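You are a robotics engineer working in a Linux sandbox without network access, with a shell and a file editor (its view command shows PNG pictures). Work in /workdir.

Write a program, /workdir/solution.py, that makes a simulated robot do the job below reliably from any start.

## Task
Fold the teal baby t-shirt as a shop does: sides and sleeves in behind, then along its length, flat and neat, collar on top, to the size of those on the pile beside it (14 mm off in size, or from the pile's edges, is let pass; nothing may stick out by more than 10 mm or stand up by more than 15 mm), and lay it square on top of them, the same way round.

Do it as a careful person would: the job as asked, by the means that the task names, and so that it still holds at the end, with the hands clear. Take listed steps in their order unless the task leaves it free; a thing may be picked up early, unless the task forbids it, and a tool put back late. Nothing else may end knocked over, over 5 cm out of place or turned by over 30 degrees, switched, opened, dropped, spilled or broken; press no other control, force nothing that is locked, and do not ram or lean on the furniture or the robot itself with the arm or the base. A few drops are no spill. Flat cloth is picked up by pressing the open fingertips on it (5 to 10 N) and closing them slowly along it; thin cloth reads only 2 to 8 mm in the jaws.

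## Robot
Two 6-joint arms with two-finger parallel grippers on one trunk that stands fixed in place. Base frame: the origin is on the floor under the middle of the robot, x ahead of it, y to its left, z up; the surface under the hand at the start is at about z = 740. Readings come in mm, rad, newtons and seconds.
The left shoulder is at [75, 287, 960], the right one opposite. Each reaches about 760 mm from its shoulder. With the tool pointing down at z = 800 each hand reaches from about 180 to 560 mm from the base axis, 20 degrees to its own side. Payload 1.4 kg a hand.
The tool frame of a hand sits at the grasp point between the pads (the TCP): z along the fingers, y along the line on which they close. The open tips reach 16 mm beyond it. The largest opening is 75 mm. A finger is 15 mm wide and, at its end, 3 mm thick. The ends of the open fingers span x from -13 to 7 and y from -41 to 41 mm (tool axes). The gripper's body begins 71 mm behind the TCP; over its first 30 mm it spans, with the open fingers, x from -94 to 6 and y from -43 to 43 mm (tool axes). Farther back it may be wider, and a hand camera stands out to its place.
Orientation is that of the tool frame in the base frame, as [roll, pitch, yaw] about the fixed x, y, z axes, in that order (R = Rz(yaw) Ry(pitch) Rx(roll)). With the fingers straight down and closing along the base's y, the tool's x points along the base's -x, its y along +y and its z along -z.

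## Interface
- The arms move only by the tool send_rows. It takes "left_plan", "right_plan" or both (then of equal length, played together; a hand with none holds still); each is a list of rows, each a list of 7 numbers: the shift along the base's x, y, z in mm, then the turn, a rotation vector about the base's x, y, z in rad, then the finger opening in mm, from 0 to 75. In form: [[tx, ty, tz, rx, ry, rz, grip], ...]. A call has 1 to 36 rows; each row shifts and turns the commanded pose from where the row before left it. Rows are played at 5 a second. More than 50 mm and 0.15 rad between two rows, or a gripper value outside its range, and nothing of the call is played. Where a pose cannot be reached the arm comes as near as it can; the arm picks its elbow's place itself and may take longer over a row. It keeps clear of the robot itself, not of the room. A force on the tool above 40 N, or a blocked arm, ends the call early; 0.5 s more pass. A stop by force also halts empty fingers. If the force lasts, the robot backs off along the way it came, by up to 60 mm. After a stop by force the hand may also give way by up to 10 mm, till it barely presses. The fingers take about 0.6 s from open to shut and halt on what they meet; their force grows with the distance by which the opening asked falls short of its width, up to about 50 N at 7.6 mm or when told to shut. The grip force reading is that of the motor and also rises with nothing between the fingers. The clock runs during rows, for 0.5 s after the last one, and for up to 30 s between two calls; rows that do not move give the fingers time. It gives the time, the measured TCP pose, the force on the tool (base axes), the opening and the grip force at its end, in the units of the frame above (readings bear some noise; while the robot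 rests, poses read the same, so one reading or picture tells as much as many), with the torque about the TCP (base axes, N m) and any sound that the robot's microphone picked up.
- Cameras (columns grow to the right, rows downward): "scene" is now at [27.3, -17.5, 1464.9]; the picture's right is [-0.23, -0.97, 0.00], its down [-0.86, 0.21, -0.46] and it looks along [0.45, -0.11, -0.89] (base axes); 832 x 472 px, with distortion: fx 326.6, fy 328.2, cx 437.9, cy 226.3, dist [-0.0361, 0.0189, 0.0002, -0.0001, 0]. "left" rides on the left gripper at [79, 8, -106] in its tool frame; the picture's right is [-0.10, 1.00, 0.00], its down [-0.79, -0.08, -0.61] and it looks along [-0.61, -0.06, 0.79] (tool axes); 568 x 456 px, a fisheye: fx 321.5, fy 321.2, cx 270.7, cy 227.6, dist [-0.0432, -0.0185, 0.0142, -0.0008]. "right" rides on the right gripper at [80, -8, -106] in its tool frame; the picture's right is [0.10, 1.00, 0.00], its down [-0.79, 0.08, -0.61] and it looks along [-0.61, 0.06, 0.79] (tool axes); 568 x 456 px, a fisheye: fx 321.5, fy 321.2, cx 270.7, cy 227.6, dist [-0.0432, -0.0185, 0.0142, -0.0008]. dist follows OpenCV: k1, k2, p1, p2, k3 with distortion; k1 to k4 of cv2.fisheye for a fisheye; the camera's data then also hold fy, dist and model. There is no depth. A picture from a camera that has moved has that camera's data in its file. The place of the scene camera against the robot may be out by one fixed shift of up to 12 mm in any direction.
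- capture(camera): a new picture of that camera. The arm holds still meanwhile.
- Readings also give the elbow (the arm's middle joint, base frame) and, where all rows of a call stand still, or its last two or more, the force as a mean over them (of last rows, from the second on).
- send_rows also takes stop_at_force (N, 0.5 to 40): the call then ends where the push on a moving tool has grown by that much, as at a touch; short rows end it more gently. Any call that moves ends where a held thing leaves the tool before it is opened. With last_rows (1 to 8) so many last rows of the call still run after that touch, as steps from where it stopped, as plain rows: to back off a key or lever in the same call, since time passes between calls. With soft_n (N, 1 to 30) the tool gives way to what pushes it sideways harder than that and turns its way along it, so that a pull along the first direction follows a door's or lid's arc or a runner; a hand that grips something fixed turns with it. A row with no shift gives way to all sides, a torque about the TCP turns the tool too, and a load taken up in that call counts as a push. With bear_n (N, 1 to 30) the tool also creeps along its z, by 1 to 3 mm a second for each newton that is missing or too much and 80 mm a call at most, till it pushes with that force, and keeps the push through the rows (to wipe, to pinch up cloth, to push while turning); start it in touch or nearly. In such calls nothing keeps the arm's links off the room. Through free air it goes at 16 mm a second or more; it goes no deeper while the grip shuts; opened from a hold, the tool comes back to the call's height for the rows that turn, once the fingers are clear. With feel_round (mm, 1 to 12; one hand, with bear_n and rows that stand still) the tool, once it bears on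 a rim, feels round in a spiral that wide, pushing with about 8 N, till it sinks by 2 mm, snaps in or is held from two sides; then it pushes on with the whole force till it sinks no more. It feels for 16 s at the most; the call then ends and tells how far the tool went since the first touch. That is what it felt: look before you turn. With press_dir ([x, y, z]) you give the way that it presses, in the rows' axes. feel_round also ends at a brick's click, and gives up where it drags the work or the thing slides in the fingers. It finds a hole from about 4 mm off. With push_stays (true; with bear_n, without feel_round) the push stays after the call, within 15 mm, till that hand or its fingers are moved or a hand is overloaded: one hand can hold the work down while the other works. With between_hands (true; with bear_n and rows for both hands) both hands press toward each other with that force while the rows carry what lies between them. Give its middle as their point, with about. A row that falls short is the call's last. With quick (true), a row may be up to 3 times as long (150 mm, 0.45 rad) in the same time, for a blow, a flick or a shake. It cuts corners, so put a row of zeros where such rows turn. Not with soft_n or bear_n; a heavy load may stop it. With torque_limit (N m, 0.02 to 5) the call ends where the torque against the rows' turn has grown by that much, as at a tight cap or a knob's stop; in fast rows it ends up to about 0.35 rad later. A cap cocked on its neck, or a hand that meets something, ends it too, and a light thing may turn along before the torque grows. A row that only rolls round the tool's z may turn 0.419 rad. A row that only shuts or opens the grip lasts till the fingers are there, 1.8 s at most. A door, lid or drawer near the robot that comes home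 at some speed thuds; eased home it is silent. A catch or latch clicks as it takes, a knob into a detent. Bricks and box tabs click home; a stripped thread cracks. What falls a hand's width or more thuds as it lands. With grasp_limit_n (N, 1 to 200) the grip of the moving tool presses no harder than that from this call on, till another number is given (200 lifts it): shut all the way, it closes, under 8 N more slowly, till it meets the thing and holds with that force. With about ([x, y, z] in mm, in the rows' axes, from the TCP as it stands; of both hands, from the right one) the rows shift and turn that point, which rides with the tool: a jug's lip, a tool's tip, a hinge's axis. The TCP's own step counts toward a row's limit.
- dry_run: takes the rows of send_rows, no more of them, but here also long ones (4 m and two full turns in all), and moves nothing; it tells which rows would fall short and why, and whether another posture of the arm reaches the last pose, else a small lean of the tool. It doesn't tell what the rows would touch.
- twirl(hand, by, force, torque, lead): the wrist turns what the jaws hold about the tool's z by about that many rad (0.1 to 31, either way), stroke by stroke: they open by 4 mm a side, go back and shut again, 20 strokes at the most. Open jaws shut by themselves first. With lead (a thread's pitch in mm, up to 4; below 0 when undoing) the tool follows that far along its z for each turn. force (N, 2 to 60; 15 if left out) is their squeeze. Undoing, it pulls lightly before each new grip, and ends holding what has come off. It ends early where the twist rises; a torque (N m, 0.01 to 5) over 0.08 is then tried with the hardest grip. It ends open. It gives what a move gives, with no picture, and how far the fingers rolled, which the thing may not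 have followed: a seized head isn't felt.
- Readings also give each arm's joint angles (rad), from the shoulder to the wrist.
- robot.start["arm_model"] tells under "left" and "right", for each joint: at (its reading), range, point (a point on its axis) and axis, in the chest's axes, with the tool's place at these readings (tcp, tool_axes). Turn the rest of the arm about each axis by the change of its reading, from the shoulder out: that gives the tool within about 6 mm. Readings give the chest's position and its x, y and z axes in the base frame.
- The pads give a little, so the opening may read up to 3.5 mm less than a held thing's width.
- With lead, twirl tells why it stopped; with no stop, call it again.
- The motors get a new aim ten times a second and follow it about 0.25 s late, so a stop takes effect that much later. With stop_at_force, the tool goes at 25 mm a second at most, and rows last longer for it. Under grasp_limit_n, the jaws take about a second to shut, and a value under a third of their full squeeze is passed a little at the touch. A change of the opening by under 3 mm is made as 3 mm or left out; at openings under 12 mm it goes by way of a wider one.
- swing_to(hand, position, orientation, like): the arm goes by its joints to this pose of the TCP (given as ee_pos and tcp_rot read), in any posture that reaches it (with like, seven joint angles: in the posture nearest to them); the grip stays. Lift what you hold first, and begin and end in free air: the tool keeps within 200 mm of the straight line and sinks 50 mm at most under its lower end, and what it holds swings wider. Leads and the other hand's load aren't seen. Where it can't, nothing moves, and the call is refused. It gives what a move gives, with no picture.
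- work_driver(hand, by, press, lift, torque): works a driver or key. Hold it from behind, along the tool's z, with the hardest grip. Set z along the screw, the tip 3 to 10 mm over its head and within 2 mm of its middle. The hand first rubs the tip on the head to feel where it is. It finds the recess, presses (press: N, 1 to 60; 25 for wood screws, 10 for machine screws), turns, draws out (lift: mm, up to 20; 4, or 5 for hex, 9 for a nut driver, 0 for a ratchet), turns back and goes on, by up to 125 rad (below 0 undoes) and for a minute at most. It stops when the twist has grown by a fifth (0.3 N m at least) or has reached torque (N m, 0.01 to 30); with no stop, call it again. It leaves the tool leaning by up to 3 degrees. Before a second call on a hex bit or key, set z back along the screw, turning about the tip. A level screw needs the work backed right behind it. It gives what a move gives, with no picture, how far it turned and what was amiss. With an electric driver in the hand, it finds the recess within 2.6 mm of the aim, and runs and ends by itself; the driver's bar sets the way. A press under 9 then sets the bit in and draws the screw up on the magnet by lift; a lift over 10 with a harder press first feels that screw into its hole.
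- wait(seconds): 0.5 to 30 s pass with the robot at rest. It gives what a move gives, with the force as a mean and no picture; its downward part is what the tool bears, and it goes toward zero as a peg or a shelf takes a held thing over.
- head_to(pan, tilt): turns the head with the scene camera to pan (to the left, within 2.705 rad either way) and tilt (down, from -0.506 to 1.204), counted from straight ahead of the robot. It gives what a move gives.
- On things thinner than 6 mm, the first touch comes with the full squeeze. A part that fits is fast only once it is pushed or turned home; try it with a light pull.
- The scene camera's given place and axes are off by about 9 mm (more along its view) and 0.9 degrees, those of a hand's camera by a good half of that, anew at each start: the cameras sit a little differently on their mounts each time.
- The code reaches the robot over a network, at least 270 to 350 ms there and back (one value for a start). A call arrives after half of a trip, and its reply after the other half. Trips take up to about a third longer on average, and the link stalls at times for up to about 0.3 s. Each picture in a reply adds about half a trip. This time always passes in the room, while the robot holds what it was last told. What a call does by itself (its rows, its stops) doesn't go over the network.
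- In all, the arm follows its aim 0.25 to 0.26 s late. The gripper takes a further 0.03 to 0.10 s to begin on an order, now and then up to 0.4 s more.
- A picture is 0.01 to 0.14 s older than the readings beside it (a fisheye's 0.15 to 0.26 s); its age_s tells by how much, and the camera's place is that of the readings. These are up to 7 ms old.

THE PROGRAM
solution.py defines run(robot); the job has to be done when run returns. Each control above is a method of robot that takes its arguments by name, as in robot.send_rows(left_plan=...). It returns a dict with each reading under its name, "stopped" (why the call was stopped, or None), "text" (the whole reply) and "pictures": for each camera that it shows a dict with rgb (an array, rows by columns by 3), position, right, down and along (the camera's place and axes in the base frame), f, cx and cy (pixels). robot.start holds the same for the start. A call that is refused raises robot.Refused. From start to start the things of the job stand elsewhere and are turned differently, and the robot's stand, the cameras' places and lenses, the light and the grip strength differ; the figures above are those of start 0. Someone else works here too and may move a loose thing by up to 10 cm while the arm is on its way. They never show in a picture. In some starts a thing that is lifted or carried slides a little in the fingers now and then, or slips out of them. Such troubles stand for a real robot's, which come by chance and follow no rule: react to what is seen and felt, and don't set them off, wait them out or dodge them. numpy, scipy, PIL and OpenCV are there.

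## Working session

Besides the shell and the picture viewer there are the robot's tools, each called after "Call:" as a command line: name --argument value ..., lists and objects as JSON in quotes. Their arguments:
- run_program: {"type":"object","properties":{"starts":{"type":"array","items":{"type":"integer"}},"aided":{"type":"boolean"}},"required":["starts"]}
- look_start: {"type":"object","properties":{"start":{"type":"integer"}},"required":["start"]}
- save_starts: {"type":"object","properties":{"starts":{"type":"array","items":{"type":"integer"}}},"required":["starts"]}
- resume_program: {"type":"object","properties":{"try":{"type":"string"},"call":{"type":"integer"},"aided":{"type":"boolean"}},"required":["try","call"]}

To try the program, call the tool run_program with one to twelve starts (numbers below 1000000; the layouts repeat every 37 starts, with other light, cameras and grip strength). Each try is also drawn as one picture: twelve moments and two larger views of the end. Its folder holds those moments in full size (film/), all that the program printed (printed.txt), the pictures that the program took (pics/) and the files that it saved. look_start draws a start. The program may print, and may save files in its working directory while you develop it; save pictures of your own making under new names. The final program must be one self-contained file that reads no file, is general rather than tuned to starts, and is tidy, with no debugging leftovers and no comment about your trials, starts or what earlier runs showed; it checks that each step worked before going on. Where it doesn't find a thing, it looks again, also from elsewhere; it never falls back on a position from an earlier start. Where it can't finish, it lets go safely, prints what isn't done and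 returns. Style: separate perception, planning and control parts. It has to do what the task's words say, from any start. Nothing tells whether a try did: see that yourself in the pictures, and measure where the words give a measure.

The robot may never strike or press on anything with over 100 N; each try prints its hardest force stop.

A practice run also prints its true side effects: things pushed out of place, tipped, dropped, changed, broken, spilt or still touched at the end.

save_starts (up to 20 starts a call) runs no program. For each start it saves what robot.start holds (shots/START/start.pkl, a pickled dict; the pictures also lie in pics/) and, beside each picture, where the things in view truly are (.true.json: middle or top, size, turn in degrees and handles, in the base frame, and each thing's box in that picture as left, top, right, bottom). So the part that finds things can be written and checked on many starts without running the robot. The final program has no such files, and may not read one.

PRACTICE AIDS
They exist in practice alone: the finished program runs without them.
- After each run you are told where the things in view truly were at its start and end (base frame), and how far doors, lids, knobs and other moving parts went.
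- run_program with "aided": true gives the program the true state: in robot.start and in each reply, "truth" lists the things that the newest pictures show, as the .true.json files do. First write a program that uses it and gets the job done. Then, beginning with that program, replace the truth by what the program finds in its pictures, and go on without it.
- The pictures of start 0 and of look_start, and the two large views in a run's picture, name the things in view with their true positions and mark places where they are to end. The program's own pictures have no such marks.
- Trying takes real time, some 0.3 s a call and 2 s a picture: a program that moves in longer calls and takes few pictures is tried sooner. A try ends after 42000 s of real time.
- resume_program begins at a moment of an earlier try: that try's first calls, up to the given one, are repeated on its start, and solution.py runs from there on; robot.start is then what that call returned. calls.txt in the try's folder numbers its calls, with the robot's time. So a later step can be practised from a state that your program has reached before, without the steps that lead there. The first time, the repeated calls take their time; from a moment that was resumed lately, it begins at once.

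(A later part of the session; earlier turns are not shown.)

```bash
cd /workdir/dev; cat a_geom.py c_kin.py
```

```text
"""Folds a baby t-shirt as a shop does and lays it on the pile beside it.

The shirt lies face down with its collar away from the robot. The hands first look at it to learn where they really
are. They fold in one side, then the other, and bring the hem over to the collar. Two fingertips turn this packet round;
both hands turn it face up, take it by its sides and lay it on the pile, and one pats it flat.
Lengths are in mm, angles in rad.
"""
import time  # DEV
from collections import namedtuple
from copy import copy

import cv2
import numpy as np
from scipy.ndimage import gaussian_filter1d, map_coordinates, minimum_filter1d
from scipy.optimize import least_squares
from scipy.spatial.transform import Rotation

# ---------------------------------------------------------------------------------------------------- geometry

HANDS = ("left", "right")
SIDE = {"left": 1.0, "right": -1.0}
UP = np.array([0.0, 0.0, 1.0])
TABLE_Z = 740.0
PILE_TOP = 40.0
TIP = np.array([2.0, 0.0, 16.0])
DEG = np.pi / 180
FINGERS_DOWN = np.diag([-1.0, 1.0, -1.0])


class Trouble(Exception):
    """The job cannot go on."""


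class Again(Trouble):
    """A step did not work, but may be begun anew."""


def other(hand):
    return "right" if hand == "left" else "left"


def unit(v):
    return np.asarray(v, float) / np.maximum(np.linalg.norm(v, axis=-1, keepdims=True), 1e-9)


def dot(a, b):
    return (a * b).sum(-1, keepdims=True)


def level(xy):
    return np.array([xy[0], xy[1], 0.0])


def heading(angle):
    return np.array([np.cos(angle), np.sin(angle)])


def wrapped(angle):
    return (angle + np.pi) % (2 * np.pi) - np.pi


def closing_line(angles):
    return heading(angles[0] + np.pi / 2)


def at_height(xy, height):
    return np.array([xy[0], xy[1], TABLE_Z + height])


def tool_axes(angles):
    """angles: yaw, lean, tilt. Fingers down, leant forward about the closing line, tilted left, then turned."""
    turns = np.asarray(angles, float)[..., [1, 2, 0]] * [-1, 1, 1]
    return Rotation.from_euler("yxz", turns).as_matrix() @ FINGERS_DOWN


def tool_angles(axes):
    return Rotation.from_matrix(axes @ FINGERS_DOWN).as_euler("yxz")[[2, 0, 1]] * [1, -1, 1]


def turn_between(a, b):
    return Rotation.from_matrix(b @ a.T).as_rotvec()


class Frame:
    """A place and heading on the table: u runs toward the collar, v to the left."""

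    def __init__(self, origin, angle):
        self.origin, self.angle = np.array(origin[:2], float), float(angle)
        self.u, self.v = heading(angle), heading(angle + np.pi / 2)

    def turned(self, uv):
        uv = np.asarray(uv, float)
        return uv[..., :1] * self.u + uv[..., 1:2] * self.v

    def world(self, uv):
        return self.origin + self.turned(uv)

    def local(self, xy):
        d = np.asarray(xy, float)[..., :2] - self.origin
        return np.stack([d @ self.u, d @ self.v], -1)


class Pose:
    """The point between the fingertips, the tool's angles and the opening."""

    def __init__(self, tip, angles, grip):
        self.tip, self.angles, self.grip = np.array(tip, float), np.array(angles, float), float(grip)
        self.axes = tool_axes(self.angles)

    @property
    def tcp(self):
        return self.tip - self.axes @ TIP

    def moved(self, shift=(0, 0, 0), grip=None):
        return Pose(self.tip + shift, self.angles, self.grip if grip is None else grip)

    def corrected(self, centre, shift, turn):
        """The tip goes round the centre and is then shifted; the hand keeps its angles."""
        return Pose([*Frame(centre + shift, turn).world(self.tip[:2] - centre), self.tip[2]], self.angles, self.grip)

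    def toward(self, goal, share):
        return Pose(*(a + share * (b - a) for a, b in
                      ((self.tip, goal.tip), (self.angles, goal.angles), (self.grip, goal.grip))))


SHOULDER = {"left": np.array([60.0, 300.0, 960.0]), "right": np.array([60.0, -300.0, 960.0])}
UPPER_ARM, FOREARM = 264.0, 252.3


def slope(v, out):
    return np.arctan2(v[:, 2:], dot(v, out))


def arm_chain(hand, tips, axes):
    """For many poses of the tool: the directions of the six joints' axes from the shoulder out, and a point on each."""
    x, z = axes[:, :, 0], axes[:, :, 2]
    knuckle = tips - axes @ TIP - 44 * x - 169.9 * z
    out = unit((knuckle - SHOULDER[hand]) * [1, 1, 0])
    across = np.cross(UP, out)
    link = unit(z - dot(z, across) * across)
    wrist, shoulder = knuckle - 70.4 * link, SHOULDER[hand] + 20 * out
    span = np.linalg.norm(wrist - shoulder, axis=1, keepdims=True)
    rise = slope(wrist - shoulder, out) + np.arccos(
        np.clip((UPPER_ARM ** 2 + span ** 2 - FOREARM ** 2) / (2 * UPPER_ARM * span), -1, 1))
    elbow = shoulder + UPPER_ARM * (np.cos(rise) * out + np.sin(rise) * UP)
    return (np.stack([UP + 0 * out, across, across, across, np.cross(across, link), z], 1),
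            np.stack([shoulder - 20 * out, shoulder, elbow, wrist, knuckle, knuckle], 1))


def turned_joints(hand, tips, axes, turns):
    """The poses that the tool takes if every joint turns on by so much."""
    directions, points = arm_chain(hand, tips, axes)
    steps = Rotation.from_rotvec((directions * turns[:, None]).reshape(-1, 3)).as_matrix().reshape(-1, 6, 3, 3)
    for k in reversed(range(6)):
        tips = points[:, k] + np.einsum("nij,nj->ni", steps[:, k], tips - points[:, k])
        axes = steps[:, k] @ axes
    return tips, axes


class ArmError:
    """How an arm really stands against its readings: an offset of each joint, and a shift of the whole."""

    def __init__(self, hand, turns, shift):
        self.hand, self.turns, self.shift = hand, turns, shift

    def real(self, tips, axes):
        tips, axes = turned_joints(self.hand, tips, axes, self.turns)
        return tips + self.shift, axes

    def read(self, tips, axes):
        return turned_joints(self.hand, tips - self.shift, axes, -self.turns)


def convert(mapping, poses):
    tips, axes = mapping(np.array([p.tip for p in poses]), np.array([p.axes for p in poses]))
    return [Pose(tip, tool_angles(turned), p.grip) for tip, turned, p in zip(tips, axes, poses)]


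# ---------------------------------------------------------------------------------------- planning: the arms

# Balls that fill the arm: link (upper arm, forearm, wrist, hand), centre in that link's axes, radius.
BALLS = np.array([(0, 80, 0, 0, 38), (0, 140, 0, 0, 38), (0, 200, 0, 0, 38),
                  (1, 0, 0, 0, 57), (1, 20, 0, 45, 55), (1, 70, 0, 42, 48), (1, 120, 0, 28, 42), (1, 165, 0, 18, 40),
                  (1, 210, 0, 10, 36), (2, 0, 0, 0, 42), (2, 70, 0, 0, 34), (2, 70, 0, 45, 34), (2, 70, 0, 85, 34),
                  (3, 93, 0, -122, 20), (3, 40, 0, -120, 12), (3, -45, 0, -141, 34), (3, -11, 25, -71, 28),
                  (3, -11, -25, -71, 28), (3, -73, 32, -79, 26), (3, -73, -32, -79, 26), (3, -8, 0, -33, 24),
                  (3, 3, 0, 5, 10)], float)
LINK, RADII = BALLS[:, 0].astype(int), BALLS[:, 4]


def posture(hand, tips, axes):
    """For many poses: how far the arm is from its joints' limits, and the centres of balls that fill it."""
    y, z = axes[:, :, 1], axes[:, :, 2]
    directions, points = arm_chain(hand, tips, axes)
    across, (shoulder, elbow, wrist, knuckle) = directions[:, 1], points[:, 1:5].swapaxes(0, 1)
    out, link = np.cross(across, UP), unit(knuckle - wrist)
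    span = np.linalg.norm(wrist - shoulder, axis=1, keepdims=True)
    pitch = slope(wrist - elbow, out) - slope(link, out) - 0.24
    unrolled = unit(across - dot(across, z) * z)
    roll = np.arctan2(dot(np.cross(y, unrolled), z), dot(unrolled, y))
    slack = np.hstack([508 - span, span - 110, 200 * (1.52 - abs(pitch)), 200 * (2.02 - abs(roll)),
                       200 * (1.4 - abs(np.arcsin(np.clip(dot(z, across), -1, 1))))]).min(1)
    along = np.stack([unit(elbow - shoulder), unit(wrist - elbow), link], 1)
    sideways = np.broadcast_to(across[:, None], along.shape)
    frames = np.concatenate([np.stack([along, sideways, np.cross(along, sideways)], -1), axes[:, None]], 1)
    origins = np.stack([shoulder, elbow, wrist, tips - axes @ TIP], 1)
    return slack, origins[:, LINK] + (frames[:, LINK] * BALLS[:, None, 1:4]).sum(-1)


def gaps(balls, others, mine=slice(None), theirs=slice(None)):
    a, b = balls[:, mine], others[:, theirs]
    square = dot(a, a) + dot(b, b).swapaxes(1, 2) - 2 * a @ b.swapaxes(1, 2)
    return np.sqrt(np.maximum(square, 0)) - RADII[mine, None] - RADII[theirs]


class Room:
    """What the arms keep clear of: the robot's own shelf, the table, the wall and the cupboard on the right.
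    doubt: how far an arm may be from where it is thought to be."""

    def __init__(self, far, right, errors, doubt=0.0):
        self.far, self.right, self.errors, self.doubt = far, right, errors, doubt

    def clearance(self, hand, balls):
        x, y, z = np.moveaxis(balls, -1, 0)
        cupboard = np.hypot(np.maximum(self.far - 355 - x, 0), np.maximum(y - self.right + 62, 0))
        furniture = (np.minimum(cupboard, self.far - x) - RADII).min(1) - 14
        table = (z - TABLE_Z - RADII)[:, :-2].min(1) - 18
        beyond = np.stack([x - 157, abs(y) - 430, abs(z - 830) - 32])
        shelf = np.linalg.norm(np.maximum(beyond, 0), axis=0) + np.minimum(beyond.max(0), 0)
        foot = np.hypot(np.hypot(x - 60, y - SHOULDER[hand][1]), np.maximum(z - 1000, 0)) - 54
        shelf[:, -2:] -= 12
        body = (np.minimum(shelf, foot) - RADII)[:, LINK >= 2].min(1)
        fold = gaps(balls, balls, LINK == 3, LINK == 0).min((1, 2)) - 5
        return [furniture - self.doubt, table - self.doubt / 2, body - self.doubt / 2, fold]

    def limits(self, poses):
        arms = {hand: posture(hand, *pose) for hand, pose in poses.items()}
        spare = [row for hand, (slack, balls) in arms.items() for row in [slack] + self.clearance(hand, balls)]
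        if len(arms) == 2:
            apart, arm = gaps(arms["left"][1], arms["right"][1]) - self.doubt, LINK < 3
            spare += [apart[:, arm].min((1, 2)) - 12, apart[:, :, arm].min((1, 2)) - 12,
                      apart[:, ~arm][:, :, ~arm].min((1, 2)) - 8]
        return np.array(spare)

    def spare(self, poses):
        """poses: hand -> (tips, angles). The room to spare in mm, a row for each kind of limit; the limits hold both
        for the arms as they really stand and as the robot reads them."""
        real = {hand: (tips, tool_axes(angles)) for hand, (tips, angles) in poses.items()}
        return np.minimum(self.limits(real), self.limits({hand: self.errors[hand].read(*real[hand]) for hand in real}))

    def spare_along(self, paths):
        return self.spare({hand: (np.array([p.tip for p in path]), np.array([p.angles for p in path]))
                           for hand, path in paths.items()})


def blend(way, t):
    """The weights of a way's points at the shares t of its length."""
    length = np.concatenate([[0], np.cumsum(np.linalg.norm(np.diff(way, axis=0), axis=1) + 1e-6)])
    return np.stack([np.interp(t * length[-1], length, column) for column in np.eye(len(way))], -1)


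class Move:
    """A hand's wished way from one pose to another, and how freely the planner may depart from it.
    sweep: how far along its closing line the hand stands from the start before it has pinched."""

    def __init__(self, start, goal, free_start=(0, 0, 0), free_goal=(0, 0, 0), roam=0.0, way=None, sweep=0.0):
        self.start, self.goal, self.roam, self.sweep, self.grip = start, goal, roam, sweep, goal.grip
        self.freedom = np.array([free_start, free_goal, (0.3, 0.25, 0.25)], float)
        self.way = np.array([start.tip, goal.tip] if way is None else way, float)

    def at(self, t, x):
        """Tips and angles at the shares t of the way, for each row of departures x."""
        tips = blend(self.way, t) @ self.way
        t = t[None, :, None]
        bump = 4 * t * (1 - t)
        first, last, middle = (self.freedom[k] * x[:, None, 3 * k:3 * k + 3] for k in range(3))
        angles = (1 - t) * (self.start.angles + first) + t * (self.goal.angles + last) + bump * middle
        shift = self.roam * x[:, None, 9:12]
        shift[..., 2] = np.maximum(shift[..., 2], 0)
        yaw = angles[..., :1]
        return tips + bump * shift + self.sweep * (t < 0) * (np.cos(yaw) * [0, 1, 0] - np.sin(yaw) * [1, 0, 0]), angles


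class Track:
    """A fixed way with the tool's angles at each of its points, and the changes to them that the planner may make."""

    def __init__(self, way, angles, changes, grip):
        self.way, self.angles, self.grip = np.array(way, float), np.array(angles, float), grip
        self.changes = np.array([np.broadcast_to(change, self.angles.shape) for change in changes])

    def at(self, t, x):
        weights = blend(self.way, t)
        angles = self.angles + np.tensordot(x[:, :len(self.changes)], self.changes, 1)
        return np.tile(weights @ self.way, (len(x), 1, 1)), weights @ angles


def minimise(residuals, size):
    """Damped Gauss-Newton from the wish itself and, if that stays tight, from the best of some samples."""
    def descend(x):
        for _ in range(18):
            r = residuals(np.vstack([x, x + 0.02 * np.eye(size)]))
            slope = (r[1:] - r[0]) / 0.02
            steps = np.array([np.linalg.solve(slope @ slope.T + damping * np.eye(size), -slope @ r[0])
                              for damping in (0, 3, 30, 300)])
            tries = x + np.vstack([steps, 0.4 * steps])
            costs = (residuals(tries) ** 2).sum(1)
            if costs.min() > 0.99 * (r[0] ** 2).sum() - 1e-3:
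                return (r[0] ** 2).sum(), x
            x = tries[np.argmin(costs)]
        return costs.min(), x

    best = descend(np.zeros(size))
    chance = np.random.default_rng(0)
    for side, enough in ((1, 12), (-1, 16), (0, 20), (-1, 30), (1, 40), (-1, 50)):
        if best[0] > enough:
            samples = 0.6 * side * best[1] + chance.normal(size=(100, size))
            seeds = samples[np.argsort((residuals(samples) ** 2).sum(1))[:2]]
            best = min([best] + [descend(x) for x in seeds], key=lambda found: found[0])
    return best[1]


def plan_moves(room, moves, step=42.0, hover=0.0, still=None):
    """Paths for hands that move together, each from its first pose to its last, at most step mm a row.
    There is also room to hover that high over both ends. still: the poses of the hands that stay."""
    checks = np.append(np.linspace(0, 1, 15), [-1e-3, -1e-3, 1])

    def residuals(x):
        poses = {}
        for k, (hand, move) in enumerate(moves.items()):
            tips, angles = move.at(checks, x[:, 12 * k:12 * k + 12])
            if hover:
                tips[:, -2:, 2] += hover
            poses[hand] = tips.reshape(-1, 3), angles.reshape(-1, 3)
        for hand, pose in (still or {}).items():
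            poses.setdefault(hand, tuple(np.tile(v, (len(x) * len(checks), 1)) for v in (pose.tip, pose.angles)))
        spare = room.spare(poses).T.reshape(len(x), -1)
        return np.hstack([x, np.minimum(spare - 8, 0) / 4 + np.minimum(spare - 2, 0) / 2])

    x = minimise(residuals, 12 * len(moves))
    for count in range(2, 100):
        t = np.linspace(0, 1, count + 1)
        t = 0.7 * t + 0.3 * (3 * t ** 2 - 2 * t ** 3)
        ways = [move.at(t, x[None, 12 * k:12 * k + 12]) for k, move in enumerate(moves.values())]
        if all(np.linalg.norm(np.diff(tips[0], axis=0), axis=1).max() <= step
               and np.linalg.norm(np.diff(angles[0], axis=0), axis=1).max() <= 0.125 for tips, angles in ways):
            break
    return {hand: [Pose(*pose, move.grip) for pose in zip(tips[0], angles[0])]
            for (hand, move), (tips, angles) in zip(moves.items(), ways)}


def line(start, goal, step=43.0, least=1):
    turn = np.linalg.norm(goal.angles - start.angles)
    count = max(least, int(np.ceil(max(np.linalg.norm(goal.tip - start.tip) / step, turn / 0.13))))
    return [start.toward(goal, (k + 1) / count) for k in range(count)]
```

```bash
cd /workdir/dev; cat b_see.py
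```

```text
# -------------------------------------------------------------------------------------------------- perception

def mirrored(half):
    half = np.array(half, float)
    return np.vstack([half, half[::-1] * [1, -1]])


SHIRT = mirrored([(0, 134.5), (206, 134.5), (191, 173), (260, 216), (267, 214), (301, 158), (345.5, 56), (355, 45),
                  (344, 22), (342, 8)])
STRIP = mirrored([(0, 80), (336, 81.5), (346, 54), (354, 45), (345, 22)])
FOLDED = mirrored([(-90, 0), (-86, 62), (-64, 70), (-19, 78), (51, 81), (68, 74), (74, 52), (82, 44), (75, 25)])
PILE_SIZE = np.array([178.0, 163.0])
TABLE_AREA = (100, -420), (880, 650)
HEAD_POSES = (0.2, 1.05), (0.55, 1.0), (-0.2, 1.0)


class View:
    """A picture and the camera that took it."""

    def __init__(self, picture):
        self.rgb = cv2.GaussianBlur(picture["rgb"].astype(np.float32), (0, 0), 0.6)
        self.place = np.array(picture["position"], float)
        self.axes = np.array([picture[name] for name in ("right", "down", "along")], float)
        self.lens = picture

    def pixels(self, points):
        x, y, z = np.moveaxis((np.asarray(points, float) - self.place) @ self.axes.T, -1, 0)
        k = self.lens["dist"]
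        if self.lens["model"] == "fisheye":
            radius = np.maximum(np.hypot(x, y), 1e-9)
            angle = np.arctan2(radius, z)
            scale = angle * np.polyval([k[3], k[2], k[1], k[0], 1], angle ** 2) / radius
            u, v = x * scale, y * scale
        else:
            a, b = x / np.maximum(z, 1.0), y / np.maximum(z, 1.0)
            square = a * a + b * b
            scale = np.polyval([k[4], k[1], k[0], 1], square)
            u = a * scale + 2 * k[2] * a * b + k[3] * (square + 2 * a * a)
            v = b * scale + 2 * k[3] * a * b + k[2] * (square + 2 * b * b)
        return np.stack([self.lens["cx"] + self.lens["f"] * u, self.lens["cy"] + self.lens["fy"] * v], -1)

    def fingertip_offset(self, pose):
        """A hand camera sits a little off its stated place: the fingertips in its picture tell how far, or None."""
        def seen(points):
            return self.pixels(pose.tcp + np.array(points, float) @ pose.axes.T)

        stencil = np.zeros(self.rgb.shape[:2], np.float32)
        for margin, weight in ((3.0, -1.0), (0.0, 1.0)):
            for side in (1, -1):
                wedge = [(6, -margin, 11 + 2 * margin), (6, 2.5 + margin, 11 + 2 * margin),
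                         (6, 10 + margin, -11), (-2, -margin, -8)]
                corners = seen([(x, side * (pose.grip / 2 + y), z) for x, y, z in wedge])
                cv2.fillPoly(stencil, [np.round(corners * 16).astype(np.int32)], weight, shift=4)
        left, top, wide, tall = cv2.boundingRect((stencil != 0).astype(np.uint8))
        slack = 26
        window = self.rgb[top - slack:top + tall + slack, left - slack:left + wide + slack]
        plain = ~is_teal(window)
        dark = plain & (window[..., 0] < np.percentile(window[..., 0][plain], [10, 90]).mean())
        score = cv2.matchTemplate(dark.astype(np.float32), stencil[top:top + tall, left:left + wide], cv2.TM_CCORR)
        _, best, _, shift = cv2.minMaxLoc(cv2.GaussianBlur(score, (0, 0), 1.0))
        if best < 0.45 * (stencil > 0).sum():
            return None
        return (slack - np.array(shift)) * np.linalg.norm(pose.tip - self.place) / self.lens["f"]


def tealness(rgb):
    return (rgb[..., 1] - rgb[..., 0]) / (rgb[..., 1] + rgb[..., 0] + 8)


def warmth(rgb):
    return (rgb[..., 0] - rgb[..., 2]) / (rgb[..., 0] + rgb[..., 2] + 8)


def is_teal(rgb):
    return (tealness(rgb) > 0.1) & (warmth(rgb) < -0.05)


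def is_yellow(rgb):
    green = (2 * rgb[..., 1] - rgb[..., 0] - rgb[..., 2]) / (rgb.sum(-1) + 12)
    return (green > 0.055) & (warmth(rgb) > 0.2)


class Patch:
    """A coloured thing seen from above: the outline of its largest piece, and the points and outward normals of
    all its rim that is its own and not that of an arm in front of it."""

    def __init__(self, outline, points, normals):
        self.outline, self.points, self.normals = outline, points, normals
        self.centre = centroid(outline)

    def rim(self, keep=slice(None)):
        return self.points[keep], self.normals[keep]

    def box(self, angle):
        """The frame of the smallest box around it, headed as near to this angle as may be."""
        middle, _, degrees = cv2.minAreaRect(self.outline.astype(np.float32))
        return Frame(middle, angle + wrapped(4 * (degrees * DEG - angle)) / 4)

    def crease(self, frame, side):
        """How far one side's edge lies from the shirt's middle, near the hem and near the shoulder (nan if hidden)."""
        u, v = (frame.local(self.points) * [1, SIDE[side]]).T
        on_edge = (SIDE[side] * self.normals @ frame.v > 0.9) & (v > 40)
        stretches = [v[on_edge & (low < u) & (u < high)] for low, high in ((8, 100), (235, 325))]
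        return np.array([np.median(found) if len(found) > 10 else np.nan for found in stretches])


def outward(outline):
    return unit(np.roll(outline, -4, 0) - np.roll(outline, 4, 0))[:, ::-1] * [-1, 1]


def centroid(polygon):
    moments = cv2.moments(polygon.astype(np.float32))
    return np.array([moments["m10"], moments["m01"]]) / moments["m00"]


class TopView:
    """The level plane at one height, redrawn from a view at a pixel a millimetre."""

    def __init__(self, view, low, high, height):
        self.low = np.round(low)
        x, y = np.meshgrid(np.arange(self.low[0], high[0]), np.arange(self.low[1], high[1]))
        where = view.pixels(np.dstack([x, y, np.full_like(x, TABLE_Z + height)])).astype(np.float32)
        self.rgb = cv2.remap(view.rgb, where, None, cv2.INTER_LINEAR)

    def colour(self, points):
        where = (np.asarray(points) - self.low).astype(np.float32)
        return cv2.remap(self.rgb, where.reshape(1, -1, 2), None, cv2.INTER_LINEAR).reshape(where.shape[:-1] + (3,))

    def patch(self, is_colour):
        mask = cv2.morphologyEx(is_colour(self.rgb).astype(np.uint8), cv2.MORPH_OPEN, np.ones((3, 3), np.uint8))
        contours = cv2.findContours(mask, cv2.RETR_EXTERNAL, cv2.CHAIN_APPROX_NONE)[0]
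        pieces = []
        for contour in sorted(contours, key=cv2.contourArea, reverse=True):
            if cv2.contourArea(contour) > (300 if pieces else 1500):
                points = gaussian_filter1d(contour[:, 0] + self.low, 1.5, axis=0, mode="wrap")
                normals = outward(points)
                pieces.append((points + 0.5 * normals, normals))
        if not pieces:
            return None
        points, normals = map(np.vstack, zip(*pieces))
        beyond = self.colour(points + 5.5 * normals)
        wood = ((warmth(beyond) > max(0.55 * np.percentile(warmth(beyond), 80), 0.08))
                & (beyond[:, 0] > 0.5 * np.percentile(beyond[:, 0], 80)))
        own = minimum_filter1d(wood, 7, mode="wrap")
        return Patch(pieces[0][0], points[own], normals[own])


Fit = namedtuple("Fit", "frame share scale")


def distance_map(shape):
    """A function that tells how far points lie outside a polygon."""
    low = np.floor(shape.min(0)) - 100
    inside = np.zeros((2 * np.ptp(shape, axis=0) + 400).astype(int)[::-1], np.uint8)
    cv2.fillPoly(inside, [np.round((shape - low) * 32).astype(np.int32)], 1, shift=4)
    depth = cv2.distanceTransform(1 - inside, cv2.DIST_L2, 5) - cv2.distanceTransform(inside, cv2.DIST_L2, 5)
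    depth = cv2.GaussianBlur(depth.astype(float) / 2, (0, 0), 1.5)
    return lambda uv, order=1: map_coordinates(depth, np.moveaxis(2 * (uv - low), -1, 0)[::-1], order=order, mode="nearest")


def match(shape, rim, guess, reach, turn, scale=0.0):
    """The frame in which a polygon best fits a rim, near a guess, and the share of the rim that then fits."""
    if len(rim[0]) < 30:
        return Fit(guess, 0.0, 1.0)
    outside = distance_map(shape)
    every = max(len(rim[0]) // 120, 1)
    points, normals = rim[0][::every], rim[1][::every]
    probes = guess.local(np.vstack([points + 3 * normals, points - 3 * normals]))
    wanted, pivot = np.repeat([3.0, -3.0], len(points)), probes.mean(0)

    def misfit(x, order):
        x = np.atleast_2d(x)[:, None]
        d = (probes - pivot) * (1 + x[..., 3:4])
        cos, sin = np.cos(x[..., 2]), np.sin(x[..., 2])
        turned = np.stack([cos * d[..., 0] - sin * d[..., 1], sin * d[..., 0] + cos * d[..., 1]], -1)
        return outside(pivot + x[..., :2] + turned, order) - wanted

    steps = np.arange(-(reach // 5), reach // 5 + 1) * 5.0
    turns = np.arange(-(turn // 0.07), turn // 0.07 + 1) * 0.07
    tries = np.stack(np.meshgrid(steps, steps, turns, [0.0]), -1).reshape(-1, 4)
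    doubt = np.array([reach, reach, turn, max(scale, 1e-5)]) / 4
    costs = np.minimum(misfit(tries, 0) ** 2, 64).mean(1) + 0.1 * ((tries / doubt) ** 2).sum(1)
    x = least_squares(lambda x: np.append(misfit(x, 1)[0], x / doubt), tries[np.argmin(costs)],
                      bounds=(-5 * doubt, 5 * doubt), loss="soft_l1", f_scale=2.0, x_scale=doubt, max_nfev=25).x
    frame = Frame((0, 0), guess.angle - x[2])
    frame.origin = guess.world(pivot) - frame.world(pivot + x[:2])
    return Fit(frame, float((abs(misfit(x, 1)) < 4).mean()), 1 + x[3])


def table_edges(top, middle):
    """The table's far and right edges: where the wood's colour ends, beyond the things that lie on it."""
    wood = np.where(is_teal(top.rgb) | is_yellow(top.rgb), np.nan, warmth(top.rgb))
    column, row = np.round(middle - top.low).astype(int)

    def drop(lines):
        profile = np.ma.median(np.ma.masked_invalid(lines), axis=0).filled(np.nanmedian(lines))
        return int(np.argmin(gaussian_filter1d(profile, 4, order=1)))

    far = column + drop(wood[max(row - 150, 0):row + 300:6, column:])
    right = row - drop(wood[row::-1, max(far - 260, 0):far - 20:6].T)
    return top.low[0] + far, top.low[1] + right


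Sighting = namedtuple("Sighting", "camera view pose")  # pose: as the hand that bears the camera reads it

# How far things may be off: an arm's joints, and a camera's place and axes (along and about its own axes).
JOINT_DOUBT = np.array([0.6, 0.7, 1.0, 3.5, 2.5, 2.5]) * DEG
MOUNT_DOUBT = {"scene": np.array([10, 10, 12, DEG, DEG, DEG]),
               **dict.fromkeys(HANDS, np.array([4, 4, 6, 0.5 * DEG, 0.5 * DEG, 0.4 * DEG]))}


class Calibration:
    """Where the arms and the cameras really are. It is made from 36 numbers, each in units of its doubt."""

    def __init__(self, x=np.zeros(36)):
        self.mounts = {camera: doubt * x[6 * k:6 * k + 6] for k, (camera, doubt) in enumerate(MOUNT_DOUBT.items())}
        self.errors = {}
        for hand, y in zip(HANDS, x[18:].reshape(2, 9)):
            # An arm reads its place best with the fingers down, straight ahead of its shoulder; there it only sags.
            ahead, turns = SHOULDER[hand] + [405, 0, -100], JOINT_DOUBT * y[:6]
            astray = turned_joints(hand, ahead[None], FINGERS_DOWN[None], turns)[0][0] - ahead
            self.errors[hand] = ArmError(hand, turns, [3, 0, -4] + 2.5 * y[6:] - astray)

    def cameras(self, camera, sightings):
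        """The real places and axes of one camera in some of its pictures."""
        places, axes = np.array([s.view.place for s in sightings]), np.array([s.view.axes for s in sightings])
        places = places + self.mounts[camera][:3] @ axes
        axes = Rotation.from_rotvec(-self.mounts[camera][3:]).as_matrix() @ axes
        if camera not in HANDS:
            return places, axes
        tips, tools = np.array([s.pose.tip for s in sightings]), np.array([s.pose.axes for s in sightings])
        real_tips, real_tools = self.errors[camera].real(tips, tools)
        turns = real_tools @ tools.swapaxes(1, 2)
        return real_tips + np.einsum("nij,nj->ni", turns, places - tips), axes @ turns.swapaxes(1, 2)

    def view(self, sighting):
        view = copy(sighting.view)
        (view.place,), (view.axes,) = self.cameras(sighting.camera, [sighting])
        return view


def rim_rays(view, centre):
    """The lines of sight to the flat shirt's rim in the camera's axes, and how much each is to be trusted."""
    patch = TopView(view, centre - 340, centre + 340, 2).patch(is_teal)
    points = np.array([at_height(xy, 2) for xy in patch.points[::6]] if patch else []).reshape(-1, 3)
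    pixels = view.pixels(points)
    rays = points[((pixels > 6) & (pixels < np.array(view.rgb.shape[1::-1]) - 7)).all(1)] - view.place
    return unit(rays) @ view.axes.T, 1 / (1 + (rays ** 2).sum(1) / abs(rays[:, 2]) / 250)


def fingertip_misfit(calibration, hand, sightings, offsets):
    """A hand camera's mount must agree with where it sees the fingertips."""
    if not offsets:
        return np.zeros(2)
    tip = sightings[0].view.axes @ (sightings[0].pose.tip - sightings[0].view.place)
    shift = calibration.mounts[hand][:3] + np.cross(calibration.mounts[hand][3:], tip)
    return (shift[:2] - tip[:2] / tip[2] * shift[2] - np.median(offsets, 0)) / 0.7


def calibrate(sightings, guess):
    """The calibration under which all pictures show the flat shirt in one place, and the share of its rim that fits."""
    groups = {camera: [s for s in sightings if s.camera == camera] for camera in MOUNT_DOUBT}
    rims = {camera: [rim_rays(s.view, guess.world([175, 0])) for s in group] for camera, group in groups.items()}
    weights = np.concatenate([weight for rim in rims.values() for _, weight in rim])
    offsets = {h: [o for o in (s.view.fingertip_offset(s.pose) for s in groups[h]) if o is not None] for h in HANDS}
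    outside = distance_map(SHIRT)

    def unpack(x):
        return Calibration(x[3:]), Frame(guess.origin + 20 * x[:2], guess.angle + 2 * DEG * x[2])

    def misfit(calibration, frame):
        points = []
        for camera, group in groups.items():
            for place, axes, (rays, _) in zip(*calibration.cameras(camera, group), rims[camera]):
                rays = rays @ axes
                points.append(place + rays * (TABLE_Z + 2 - place[2]) / rays[:, 2:])
        return outside(frame.local(np.vstack(points)))

    def residuals(x, blur):
        calibration, frame = unpack(x)
        off = misfit(calibration, frame) * weights / blur
        return np.concatenate([x, np.sign(off) * np.sqrt(np.log1p(off ** 2))]
                              + [fingertip_misfit(calibration, h, groups[h], offsets[h]) for h in HANDS])

    x = np.zeros(39)
    for blur in (12, 4, 1):
        x = least_squares(residuals, x, args=(blur,), max_nfev=15, ftol=1e-3).x
    return Calibration(x[3:]), float((abs(misfit(*unpack(x))) < 4).mean())


class Eyes:
    """Takes the pictures and finds the shirt and the pile in them."""

    def __init__(self, robot):
        self.robot, self.calibration, self.last_seen = robot, Calibration(), {}
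        robot.head_to(pan=HEAD_POSES[0][0], tilt=HEAD_POSES[0][1])

    def sighting(self, camera, pose=None):
        return Sighting(camera, View(DBG.snap(self.robot, camera)["pictures"][camera]), pose)  # DEV
        return Sighting(camera, View(self.robot.capture(camera=camera)["pictures"][camera]), pose)

    def glance(self, is_colour, height):
        """The scene picture, and the patch of this colour in it if there is one."""
        view = self.calibration.view(self.sighting("scene"))
        return view, TopView(view, *TABLE_AREA, height).patch(is_colour)

    def find(self, is_colour, height, name):
        """Like a glance, but the head turns elsewhere if the thing isn't there."""
        for pan, tilt in HEAD_POSES[1:] + HEAD_POSES[:1]:
            view, patch = self.glance(is_colour, height)
            if patch:
                self.last_seen[is_colour] = patch.outline, height
                return view, patch
            self.robot.head_to(pan=pan, tilt=tilt)
        raise Trouble(f"the {name} is not to be seen")

    def has_moved(self, is_colour):
        """Whether what the arms leave in sight of a thing's rim is off from where it was last seen."""
        outline, height = self.last_seen[is_colour]
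        patch = self.glance(is_colour, height)[1]
        if not patch or len(patch.points) < 100:
            return False
        DBG.p('unmoved', round(100 * (abs(distance_map(outline)(patch.points)) < 7).mean()), len(patch.points))  # DEV
        return (abs(distance_map(outline)(patch.points)) < 7).mean() < 0.6

    def shirt(self, height):
        return self.find(is_teal, height, "teal shirt")[1]

    def flat_shirt(self):
        """The frame of the shirt as it lies open, and the table's edges."""
        view, patch = self.find(is_teal, 2, "teal shirt")
        fit = match(SHIRT, patch.rim(), Frame(patch.centre - centroid(SHIRT), 0), 30, 0.6, 0.2)
        if fit.share < 0.7:
            raise Trouble("the shirt does not lie flat and open")
        return fit.frame, table_edges(TopView(view, *TABLE_AREA, 0), patch.centre)

    def packet(self, support, angle):
        """The folded shirt's frame and outline. It is thick, most of all at its fold: where its rim faces the camera,
        that is seen near its foot, elsewhere near its top."""
        view, patch = self.find(is_teal, support + 8, "teal shirt")
        rays = (patch.outline - view.place[:2]) / (view.place[2] - TABLE_Z - support)
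        rise = np.interp(patch.box(angle).local(patch.outline)[:, :1], (-80, 80), (18, 4))
        patch.outline = patch.outline - rays * rise * (dot(outward(patch.outline), rays) > 0)
        frame = patch.box(angle)
        return frame, frame.local(patch.outline)

    def pile_outline(self):
        return self.find(is_yellow, PILE_TOP - 8, "pile")[1].outline

    def pile(self):
        outline = self.pile_outline()
        return match(FOLDED, (outline, outward(outline)), Frame(centroid(outline), 0), 10, 0.8).frame


def place_shape(shape, patch, angle):
    """Fits a shape to a patch that is seen whole, wherever it lies."""
    return match(shape, patch.rim(), Frame(patch.centre - Frame((0, 0), angle).world(centroid(shape)), angle), 25, 0.3)
```

```bash
cd /workdir/dev; cat fake.py; cat all.sh mk.sh lg.sh st.py; cat lib.py
```

```text
"""Kinematic stand-in with crude cloth and pictures: checks row limits, reach, and that the program runs through."""
from lib import *
import sys
Rot=Rotation
class Refused(Exception): pass
def cloud(shape):
    lo=shape.min(0);m=np.zeros((np.ptp(shape,axis=0)+2).astype(int)[::-1],np.uint8);cv2.fillPoly(m,[np.round(shape-lo).astype(np.int32)],1)
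    return np.argwhere(m)[:,::-1]+lo
class Fake:
    Refused=Refused
    def __init__(s,i):
        s.start=start(i);s.l=l=LAY[i]
        s.start['truth']=json.load(open(f'/workdir/shots/{i}/pics/000_scene.true.json'))['things']
        s.r=dict(s.start); s.t=0
        s.p={h:np.array(s.r[h+'_ee_pos']) for h in HANDS};s.R={h:Rot.from_euler('xyz',s.r[h+'_tcp_rot']) for h in s.p};s.g={h:75 for h in s.p}
        s.c=Frame(l['hem'],l['ang']).world(cloud(SHIRT));s.y=Frame(l['pile'],l['pang']).world(cloud(FOLDED));s.hold={};s.let=[];s.z=3;s.folds=0;s.worst=(99,)
        s.cal=Calibration(np.random.default_rng(i).normal(size=36)*.8);s.room=Room(l['pivot'][0]+337,l['pivot'][1]+75,s.cal.errors);s.calls=0;s.hook=None
    def rp(s,h): return Pose(s.p[h]+s.R[h].as_matrix()@TIP,tool_angles(s.R[h].as_matrix()),s.g[h])
    def tp(s,h): return convert(s.cal.errors[h].real,[s.rp(h)])[0]
    def tip(s,h): return s.tp(h).tip
    def out(s):
        r=dict(s.r);r['time_s']=s.t;r['text']='';r['stopped']=None;s.calls+=1
        for h in s.p: r[h+'_ee_pos']=s.p[h]+[0,0,max(742-s.tip(h)[2],0)];r[h+'_tcp_rot']=s.R[h].as_euler('xyz');r[h+'_opening']=max(s.g[h],5 if h in s.hold else 0);r[h+'_force']=[0,0,0]
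        if s.hook: s.hook(s)
        return r
    def cloth(s,was,yaws,bear):
        tips={h:s.tip(h) for h in HANDS}
        for h,t in tips.items():
            if s.g[h]<1 and h not in s.hold and t[2]<800 and np.linalg.norm(s.c-t[:2],axis=1).min()<10: s.hold[h]=dict(at=t[:2].copy(),high=False)
        for h,k in s.hold.items(): k['high']|=tips[h][2]>770
        pr=[h for h in bear if s.g[h]>71 and s.c.size and np.linalg.norm(s.c-tips[h][:2],axis=1).min()<5]
        if pr:
            h=pr[0];dy=wrapped(tool_angles(s.R[h].as_matrix())[0]-yaws[h]);s.c=Frame(was[h][:2]+.97*(tips[h]-was[h])[:2],dy/1.065).world(s.c-was[h][:2])
        if s.folds==4 and s.hold:
            if all(k['high'] for k in s.hold.values()) and max(s.g[h] for h in s.hold)<1 and len(s.hold)+len(s.let)==2 and not (s.let and s.g['right']<39):
                a=np.mean([was[h][:2] for h in s.hold],0);b=np.mean([tips[h][:2] for h in s.hold],0)
                an=lambda p:np.arctan2(*(p['left']-p['right'])[1::-1])
                s.c=Frame(b,wrapped(an(tips)-an(was)) if len(s.hold)==2 else 0).world(s.c-a);s.z=54
        elif len(s.hold)==2:
            b=np.mean([tips[h] for h in HANDS],0);a=np.mean([k['at'] for k in s.hold.values()],0)
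            if s.folds==2:
                u=heading(s.l['ang']);H=b[2]-740;d=(b[:2]-a)@u-55*(H/124)**2
                if d<0 and 'top' not in s.hold['left']:
                    s.c+=d*u
                    for k in s.hold.values(): k['at']+=d*u
                if H>120 and np.linalg.norm(tips['left']-was['left'])<.1: s.hold['left']['top']=1
            if max(s.g.values())<1 and all(k['high'] and tips[h][2]<772 for h,k in s.hold.items()):
                c=s.hold['left'].setdefault('c0',s.c);b=b[:2];g=3.5 if s.folds<2 else 20
                n=unit(b-a);d=(c-(a+b)/2)@n+g*(s.folds<2);s.c=c-2*np.minimum(d,0)[:,None]*n+(d<0)[:,None]*7*n*np.minimum(-d/15,1)[:,None]*(s.folds<2)
                if s.folds>=2: s.c=Frame(b,np.arctan2(*(tips['left']-tips['right'])[1::-1])-np.pi/2).world(cloud(np.array([(28,81),(28,-81),(-148,-81),(-148,81.)])*[1 if s.folds==2 or tips['left'][0]>380 else -1,1]));s.z=14
        done=[h for h in s.hold if s.g[h]>8]
        if done:
            if s.folds<4: s.folds+=s.hold[done[0]]['high']
            else: s.let+=done
            for h in done: del s.hold[h]
    def send_rows(s,left_plan=None,right_plan=None,**k):
        q=3 if k.get('quick') else 1
        if left_plan and right_plan: assert len(left_plan)==len(right_plan)
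        n=len(left_plan or right_plan);assert 1<=n<=36
        for j in range(n):
            was={h:s.tip(h) for h in HANDS};yaws={h:tool_angles(s.R[h].as_matrix())[0] for h in HANDS}
            for h,pl in(('left',left_plan),('right',right_plan)):
                if pl is None: continue
                r=pl[j];assert np.linalg.norm(r[:3])<=50*q and np.linalg.norm(r[3:6])<=.15*q and 0<=r[6]<=75,(h,r)
                s.p[h]=s.p[h]+r[:3];s.R[h]=Rot.from_rotvec(r[3:6])*s.R[h];s.g[h]=r[6]
            if k.get('stop_at_force') and any(pl and s.tip(h)[2]-abs(s.R[h].as_matrix()[2,1])*s.g[h]/2<742 for h,pl in(('left',left_plan),('right',right_plan))):
                s.t+=j*.2+.85;return dict(s.out(),stopped='touch')
            s.cloth(was,yaws,[h for h,pl in(('left',left_plan),('right',right_plan)) if pl and k.get('bear_n')])
            a=s.room.spare({h:(s.tip(h)[None],s.tp(h).angles[None]) for h in HANDS})[:,0]
            names=[h[0]+m for h in HANDS for m in('Reach','Furn','Table','Body','Fold')]+['AA','AA','HH']
            a[[2,7]]=99 if k else a[[2,7]]+14;s.worst=min(s.worst,(round(a.min()),names[a.argmin()],round(s.t),j))
        if k.get('bear_n'):
            for h,pl in(('left',left_plan),('right',right_plan)):
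                if pl: s.p[h][2]+=736+(s.z>50)*50-s.tip(h)[2]+abs(s.R[h].as_matrix()[2,1])*s.g[h]/2
        s.t+=n*.2+.85;return s.out()
    def head_to(s,**k): s.t+=1.5;return s.out()
    def wait(s,seconds): s.t+=seconds;return s.out()
    def capture(s,camera):
        s.t+=.4;p=dict(s.start['pictures'][camera]);p['dist']=np.zeros(5)
        if camera=='scene':
            a=np.array([np.cos(.2)*np.cos(1.05),np.sin(.2)*np.cos(1.05),-np.sin(1.05)]);r=np.array([np.sin(.2),-np.cos(.2),0]);p.update(along=a,right=r,down=np.cross(a,r),position=np.array([28,0,1465.]))
        else:
            R=s.R[camera].as_matrix();k=SIDE[camera]
            r=unit([-.1*k,.995,0]);a=unit([-.61,-.0613*k,.79]);p.update(position=s.p[camera]+R@[79,8*k,-106],right=R@r,down=R@np.cross(a,r),along=R@a)
        stated=dict(p);v=s.cal.view(Sighting(camera,View(p),s.rp(camera) if camera in HANDS else None));p.update(position=v.place,right=v.axes[0],down=v.axes[1],along=v.axes[2])
        H,W=p['rgb'].shape[:2];u,v=np.meshgrid((np.arange(W)-p['cx'])/p['f'],(np.arange(H)-p['cy'])/p['fy'])
        if camera!='scene': r=np.hypot(u,v)+1e-9;u,v=u*np.tan(r)/r,v*np.tan(r)/r
        d=p['along']+u[...,None]*p['right']+v[...,None]*p['down'];im=np.full((H,W,3),120,np.uint8)
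        def hit(z): return p['position'][:2]+d[...,:2]*((740+z-p['position'][2])/np.minimum(d[...,2],-1e-3))[...,None]
        x=hit(0);im[(x[...,0]<s.room.far)&(x[...,1]>s.room.right)&(x[...,1]<s.room.right+750)]=(135,100,72)
        for pts,z,c in((s.y,32,(140,118,48)),(s.c,s.z,(30,80,80))):
            m=np.zeros((1400,1400),np.uint8);q=np.round(pts+[0,500]).astype(int).clip(0,1399);m[q[:,1],q[:,0]]=1;m=cv2.morphologyEx(m,cv2.MORPH_CLOSE,np.ones((3,3),np.uint8))
            im[cv2.remap(m,(hit(z)+[0,500]).astype(np.float32),None,cv2.INTER_NEAREST)>0]=c
        if camera=='scene': im[hit(122)[...,0]<157]=35
        else:
            for k in(1,-1): cv2.fillPoly(im,[np.round(project(p,s.tp(camera).tcp+np.array([(x,k*(s.g[camera]/2+y),z) for x,y,z in[(6,0,11),(6,2.5,11),(6,25,-55),(-8,0,-50)]])@s.tp(camera).axes.T)).astype(np.int32)],(50,50,50))
        p=dict(stated,rgb=im)
        return dict(pictures={camera:p},truth=s.start['truth'],stopped=None,text='')
if __name__=='__main__':
    for i in sys.argv[1:]:
        os.makedirs('/tmp/fk/'+i,exist_ok=True);os.chdir('/tmp/fk/'+i);os.system('rm -f snap*')
        g={};exec(compile(open('/workdir/solution.py').read(),'/workdir/solution.py','exec'),g);f=Fake(int(i));t0=time.process_time();g['run'](f)
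        P=Frame(f.l['pile'],f.l['pang']);q=P.local(f.c)
        print(i,'t %.0f cpu %.0f'%(f.t,time.process_time()-t0),'worst',f.worst,'box',q.min(0).round(),q.max(0).round(),flush=True)
#!/bin/bash
cd /workdir/dev
(python3 fake.py $(seq 0 2 36) > /tmp/fa.txt 2>&1 &  python3 fake.py $(seq 1 2 35) > /tmp/fb.txt 2>&1; wait)
cat /tmp/fa.txt /tmp/fb.txt | grep -v "^The shirt is" | awk '/worst/{ if (substr($7,2)+0<1) printf "%s %s%s%s; ",$1,$7,$8,$9; next} {print}'; echo
for i in $(seq 0 36); do grep -h SPARE /tmp/fk/$i/log.txt | awk -v i=$i '$2<-1{printf "%s:%s %s %s %s; ",i,$2,$3,$4,$5}'; done; echo
for i in $(seq 0 36); do echo -n "$i:"; grep -hE "SLID|SHORT [1-9]|Error" /tmp/fk/$i/log.txt | tr -d '\n' | sed -E 's/SLID//g; s/\.[0-9 ]//g; s/  */ /g'; echo -n " "; done
#!/bin/bash
cd /workdir/dev; cat "$@" > ../solution.py; python3 -m py_compile ../solution.py && echo built; date
#!/bin/bash
# lg.sh RUN START [pattern]
grep -E "${3:-HELD|FOLDED|PINCH|PACKET|PILE|SHOVED|ROLL|LAID|RESULT|FINAL|AGAIN|GIVE UP|STOP|REACH|Error}" /workdir/runs/$1_start$2/log.txt | sed -E 's/^ +//; s/\. /  /g; s/ +/ /g' | cut -c1-${W:-150}
"""st.py RUN SIZE starts: stages of the packet, a row a start"""
from lib import *
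import sys
run=sys.argv[1];size=int(sys.argv[2]);rows=[]
def crop(f,w=135):
    x=L(f);t=teal(x)
    if not t: return np.zeros((size,size,3),np.uint8)
    c=t['centre'];im=gam(ortho(x['pic'],c[2],c[0]-w,c[0]+w,c[1]-w,c[1]+w,2*w/size))
    return lab(cv2.resize(im,(size,size)),'%s %s %d'%(f.split('start')[1].split('/')[0],f.split('_')[-2],t['top_z']))
for s in map(int,sys.argv[3:]):
    P=snaps(run,s,'packet');hold=snaps(run,s,'flipheld');laid=snaps(run,s,'laid');sc=snaps(run,s,'scooped')
    fs=P[:1]
    if hold: fs+=[[p for p in P if p<hold[0]][-1],[p for p in P if p>hold[0]][0]]
    if sc: fs+=[[p for p in P if p<sc[-1]][-1],sc[-1]]
    if laid: fs+=[laid[0],laid[-2],laid[-1]]
    rows.append([crop(f) for f in fs])
mosaic(rows)
import os
for f in ('a_geom.py','b_see.py','c_kin.py'): exec(open('/workdir/dev/'+f).read())
from show import *
LAY={int(k):v for k,v in json.load(open('/workdir/dev/layouts.json')).items()}
np.set_printoptions(precision=1,suppress=True,linewidth=200)
def rpose(r,h):
    ax=Rotation.from_euler('xyz',r[h+'_tcp_rot']).as_matrix();return Pose(r[h+'_ee_pos']+ax@TIP,tool_angles(ax),r[h+'_opening'])
def tv_im(tv,polys=(),pts=()):
    im=np.ascontiguousarray(gam(tv.rgb.clip(0,255)))
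    for p,c in polys: cv2.polylines(im,[np.round((p-tv.low)*16).astype(np.int32)],True,c,1,cv2.LINE_AA,4)
    for p,c in pts:
        for q in np.atleast_2d(p): cv2.circle(im,tuple(int(v) for v in np.round(q-tv.low)),1,c,-1)
    return np.ascontiguousarray(im.transpose(1,0,2)[::-1,::-1])
```

```bash
cd /workdir/dev; for s in 0 5 8 9 11 14 16 24 26 30 33 35; do echo "== $s $(grep VARY ../runs/030_start$s/log.txt)"; ./lg.sh 030 $s "PACKET|PINCH" | awk '/PACKET/{f=1} f' | head -8 | sed -E 's/yaw.*open/open/' | tr '\n' ';' | cut -c1-420; echo; done; grep -n "def .*roll\|WAY" -A12 old2/d_plan.py | head -80
```

```text
== 0 VARY 0 1 35
PACKET [449 -40.1] -3.3 [169.2 164.2];PACKET [448.7 -39.6] -3.8 [169 163.8];PACKET [348.9 5.7] 172.1 [176.6 166.1];PACKET [348.9 5.8] 172.1 [176.6 166 ];PINCH left 0 8.6 open 43.0 z 5.5;PINCH right 0 8.4 open 46.0 z 6.1;PACKET [377 6.6] 1.2 [182.5 189.9];PACKET [377 6.6] 1.2 [182.5 189.9];

== 5 VARY 5 -1 35
PACKET [449.6 103.1] -2.9 [171.5 159 ];PACKET [450.1 103.2] -2.9 [172.4 158.8];PINCH left 0 4.6 open 47.0 z 8.9;PINCH right 0 4.2 open 47.0 z 6.9;PACKET [369.3 65.3] 183.7 [180.5 169.3];PACKET [369.3 65.3] 183.7 [180.5 169.1];PACKET [387.5 65.1] -5.7 [182.6 177.7];PACKET [387.6 65.4] -6.3 [181.7 178.1];

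== 8 VARY 8 1 10
PACKET [454.2 51.1] 4.0 [169.5 158 ];PACKET [454.2 51.1] 4.0 [169.6 158 ];PACKET [345.4 16.7] 187.0 [169.9 157.3];PACKET [345.4 16.7] -173.0 [169.8 157.3];PINCH left 0 6.7 open 34.0 z 7.7;PINCH right 0 4.8 open 34.0 z 6.3;PACKET [369.6 10.6] -1.9 [174.3 167.9];PACKET [369.6 10.6] -1.9 [174.3 168.1];

== 9 VARY 9 -1 10
PACKET [451.6 4 ] 10.6 [176.3 163.5];PACKET [451.6 4 ] 10.5 [176.5 163.4];PINCH left 0 7.2 open 34.0 z 8.5;PINCH right 0 7.2 open 34.0 z 8.8;PACKET [384 12.] 177.5 [181 175.3];PACKET [384.1 12.1] 177.5 [181 175.1];PACKET [386.2 1.1] 1.2 [182.1 180 ];PACKET [386.2 0.7] 1.2 [182.2 180.5];

== 11 VARY 11 1 35
PACKET [451.3 -33.7] -0.6 [169.5 161 ];PACKET [451.3 -34.2] -0.6 [169.4 162 ];PACKET [345 3.5] 171.1 [168.9 160.5];PACKET [345 3.5] 171.1 [168.9 160.5];PINCH left 0 8.4 open 41.0 z 6.3;PINCH right 0 7.0 open 45.0 z 5.0;PACKET [375 7.6] -2.7 [177.2 171.4];PACKET [375.1 7.5] -2.7 [176.9 171.3];

== 14 VARY 14 -1 35
PACKET [450.3 -83.7] 6.3 [168.8 167.6];PACKET [450.4 -84.3] 6.3 [168.8 168.4];PINCH left 0 6.7 open 47.0 z 12.3;PINCH right 0 26.4 open 47.0 z 11.3;PINCH right 1 6.5 open 51.0 z 8.7;PACKET [373.3 10.5] 177.1 [187.7 175.5];PACKET [373.5 10.4] 176.8 [187.7 175.4];PACKET [387.9 7.1] -4.4 [187 178.2];

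== 16 VARY 16 1 10
PACKET [457.3 90.6] 2.2 [172 167.2];PACKET [457.3 90.7] 2.2 [172 167.2];PACKET [355.3 60.9] 188.8 [170.4 167.2];PACKET [355.2 60.9] -171.1 [170.4 167.2];PINCH left 0 7.1 open 33.0 z 7.3;PINCH right 0 6.3 open 34.0 z 6.3;PACKET [372.7 70.9] -7.6 [179.3 187.5];PACKET [372.7 71 ] -7.6 [179.2 187.4];

== 24 VARY 24 1 35
PACKET [450.9 105.6] -1.2 [170.1 164.5];PACKET [450.6 105.9] -1.5 [170.1 164.6];PACKET [354.7 69 ] 172.3 [172 164.1];PACKET [354.8 69 ] 172.3 [172.2 164.1];PINCH left 0 7.4 open 43.0 z 5.6;PINCH right 0 7.0 open 46.0 z 4.9;PACKET [379.2 62.5] 5.7 [180.7 202.8];

== 26 VARY 26 -1 10
PACKET [452.7 53 ] 6.6 [169.7 155.8];PACKET [452.7 53 ] 6.6 [169.7 155.8];PINCH left 0 6.7 open 34.0 z 9.0;PINCH right 0 6.7 open 34.0 z 9.1;PACKET [375.9 20.9] 179.4 [177.8 177.8];PACKET [375.9 20.9] 179.4 [177.8 177.8];PACKET [387.9 15.3] -5.6 [179.9 176.9];PACKET [387.9 15.3] -5.5 [179.9 176.9];

== 30 VARY 30 -1 35
PACKET [464.5 42.2] -2.7 [180.4 163.1];PACKET [464.1 42.2] -2.7 [179.5 163.1];PINCH left 0 6.4 open 51.0 z 6.1;PINCH right 0 6.8 open 50.0 z 5.9;PACKET [386 20.6] 187.5 [180.4 181.6];PACKET [386 20.6] 187.5 [180.5 181.7];PACKET [388.8 20.9] 4.9 [177 180.1];PACKET [389 21.3] 4.4 [177.2 180.3];

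== 33 VARY 33 1 35
PACKET [ 461.6 -101.3] 5.2 [174 158.5];PACKET [ 461.7 -101.3] 5.2 [174.1 158.6];PACKET [359.4 -60.5] 189.0 [167.7 153.1];PACKET [359.3 -60.5] -170.9 [167.7 153 ];PINCH left 0 8.4 open 46.0 z 5.0;PINCH right 0 6.6 open 42.0 z 4.5;PACKET [370.4 -40.8] 5.1 [174.8 177.2];PACKET [370.4 -40.8] 5.1 [174.8 177.4];

== 35 VARY 35 -1 35
PACKET [451.7 -60 ] -1.3 [167.4 159.9];PACKET [452.4 -59.6] -2.8 [169.8 157.6];PINCH left 0 6.8 open 47.0 z 8.2;PINCH right 0 6.7 open 47.0 z 9.0;PACKET [374.3 -11.5] 178.4 [182 167.8];PACKET [375.4 -12.8] 175.9 [181.5 168.2];PACKET [382.8 -1.6] -0.0 [180.6 168.1];PACKET [383 -1.1] -0.6 [181.5 168 ];
```

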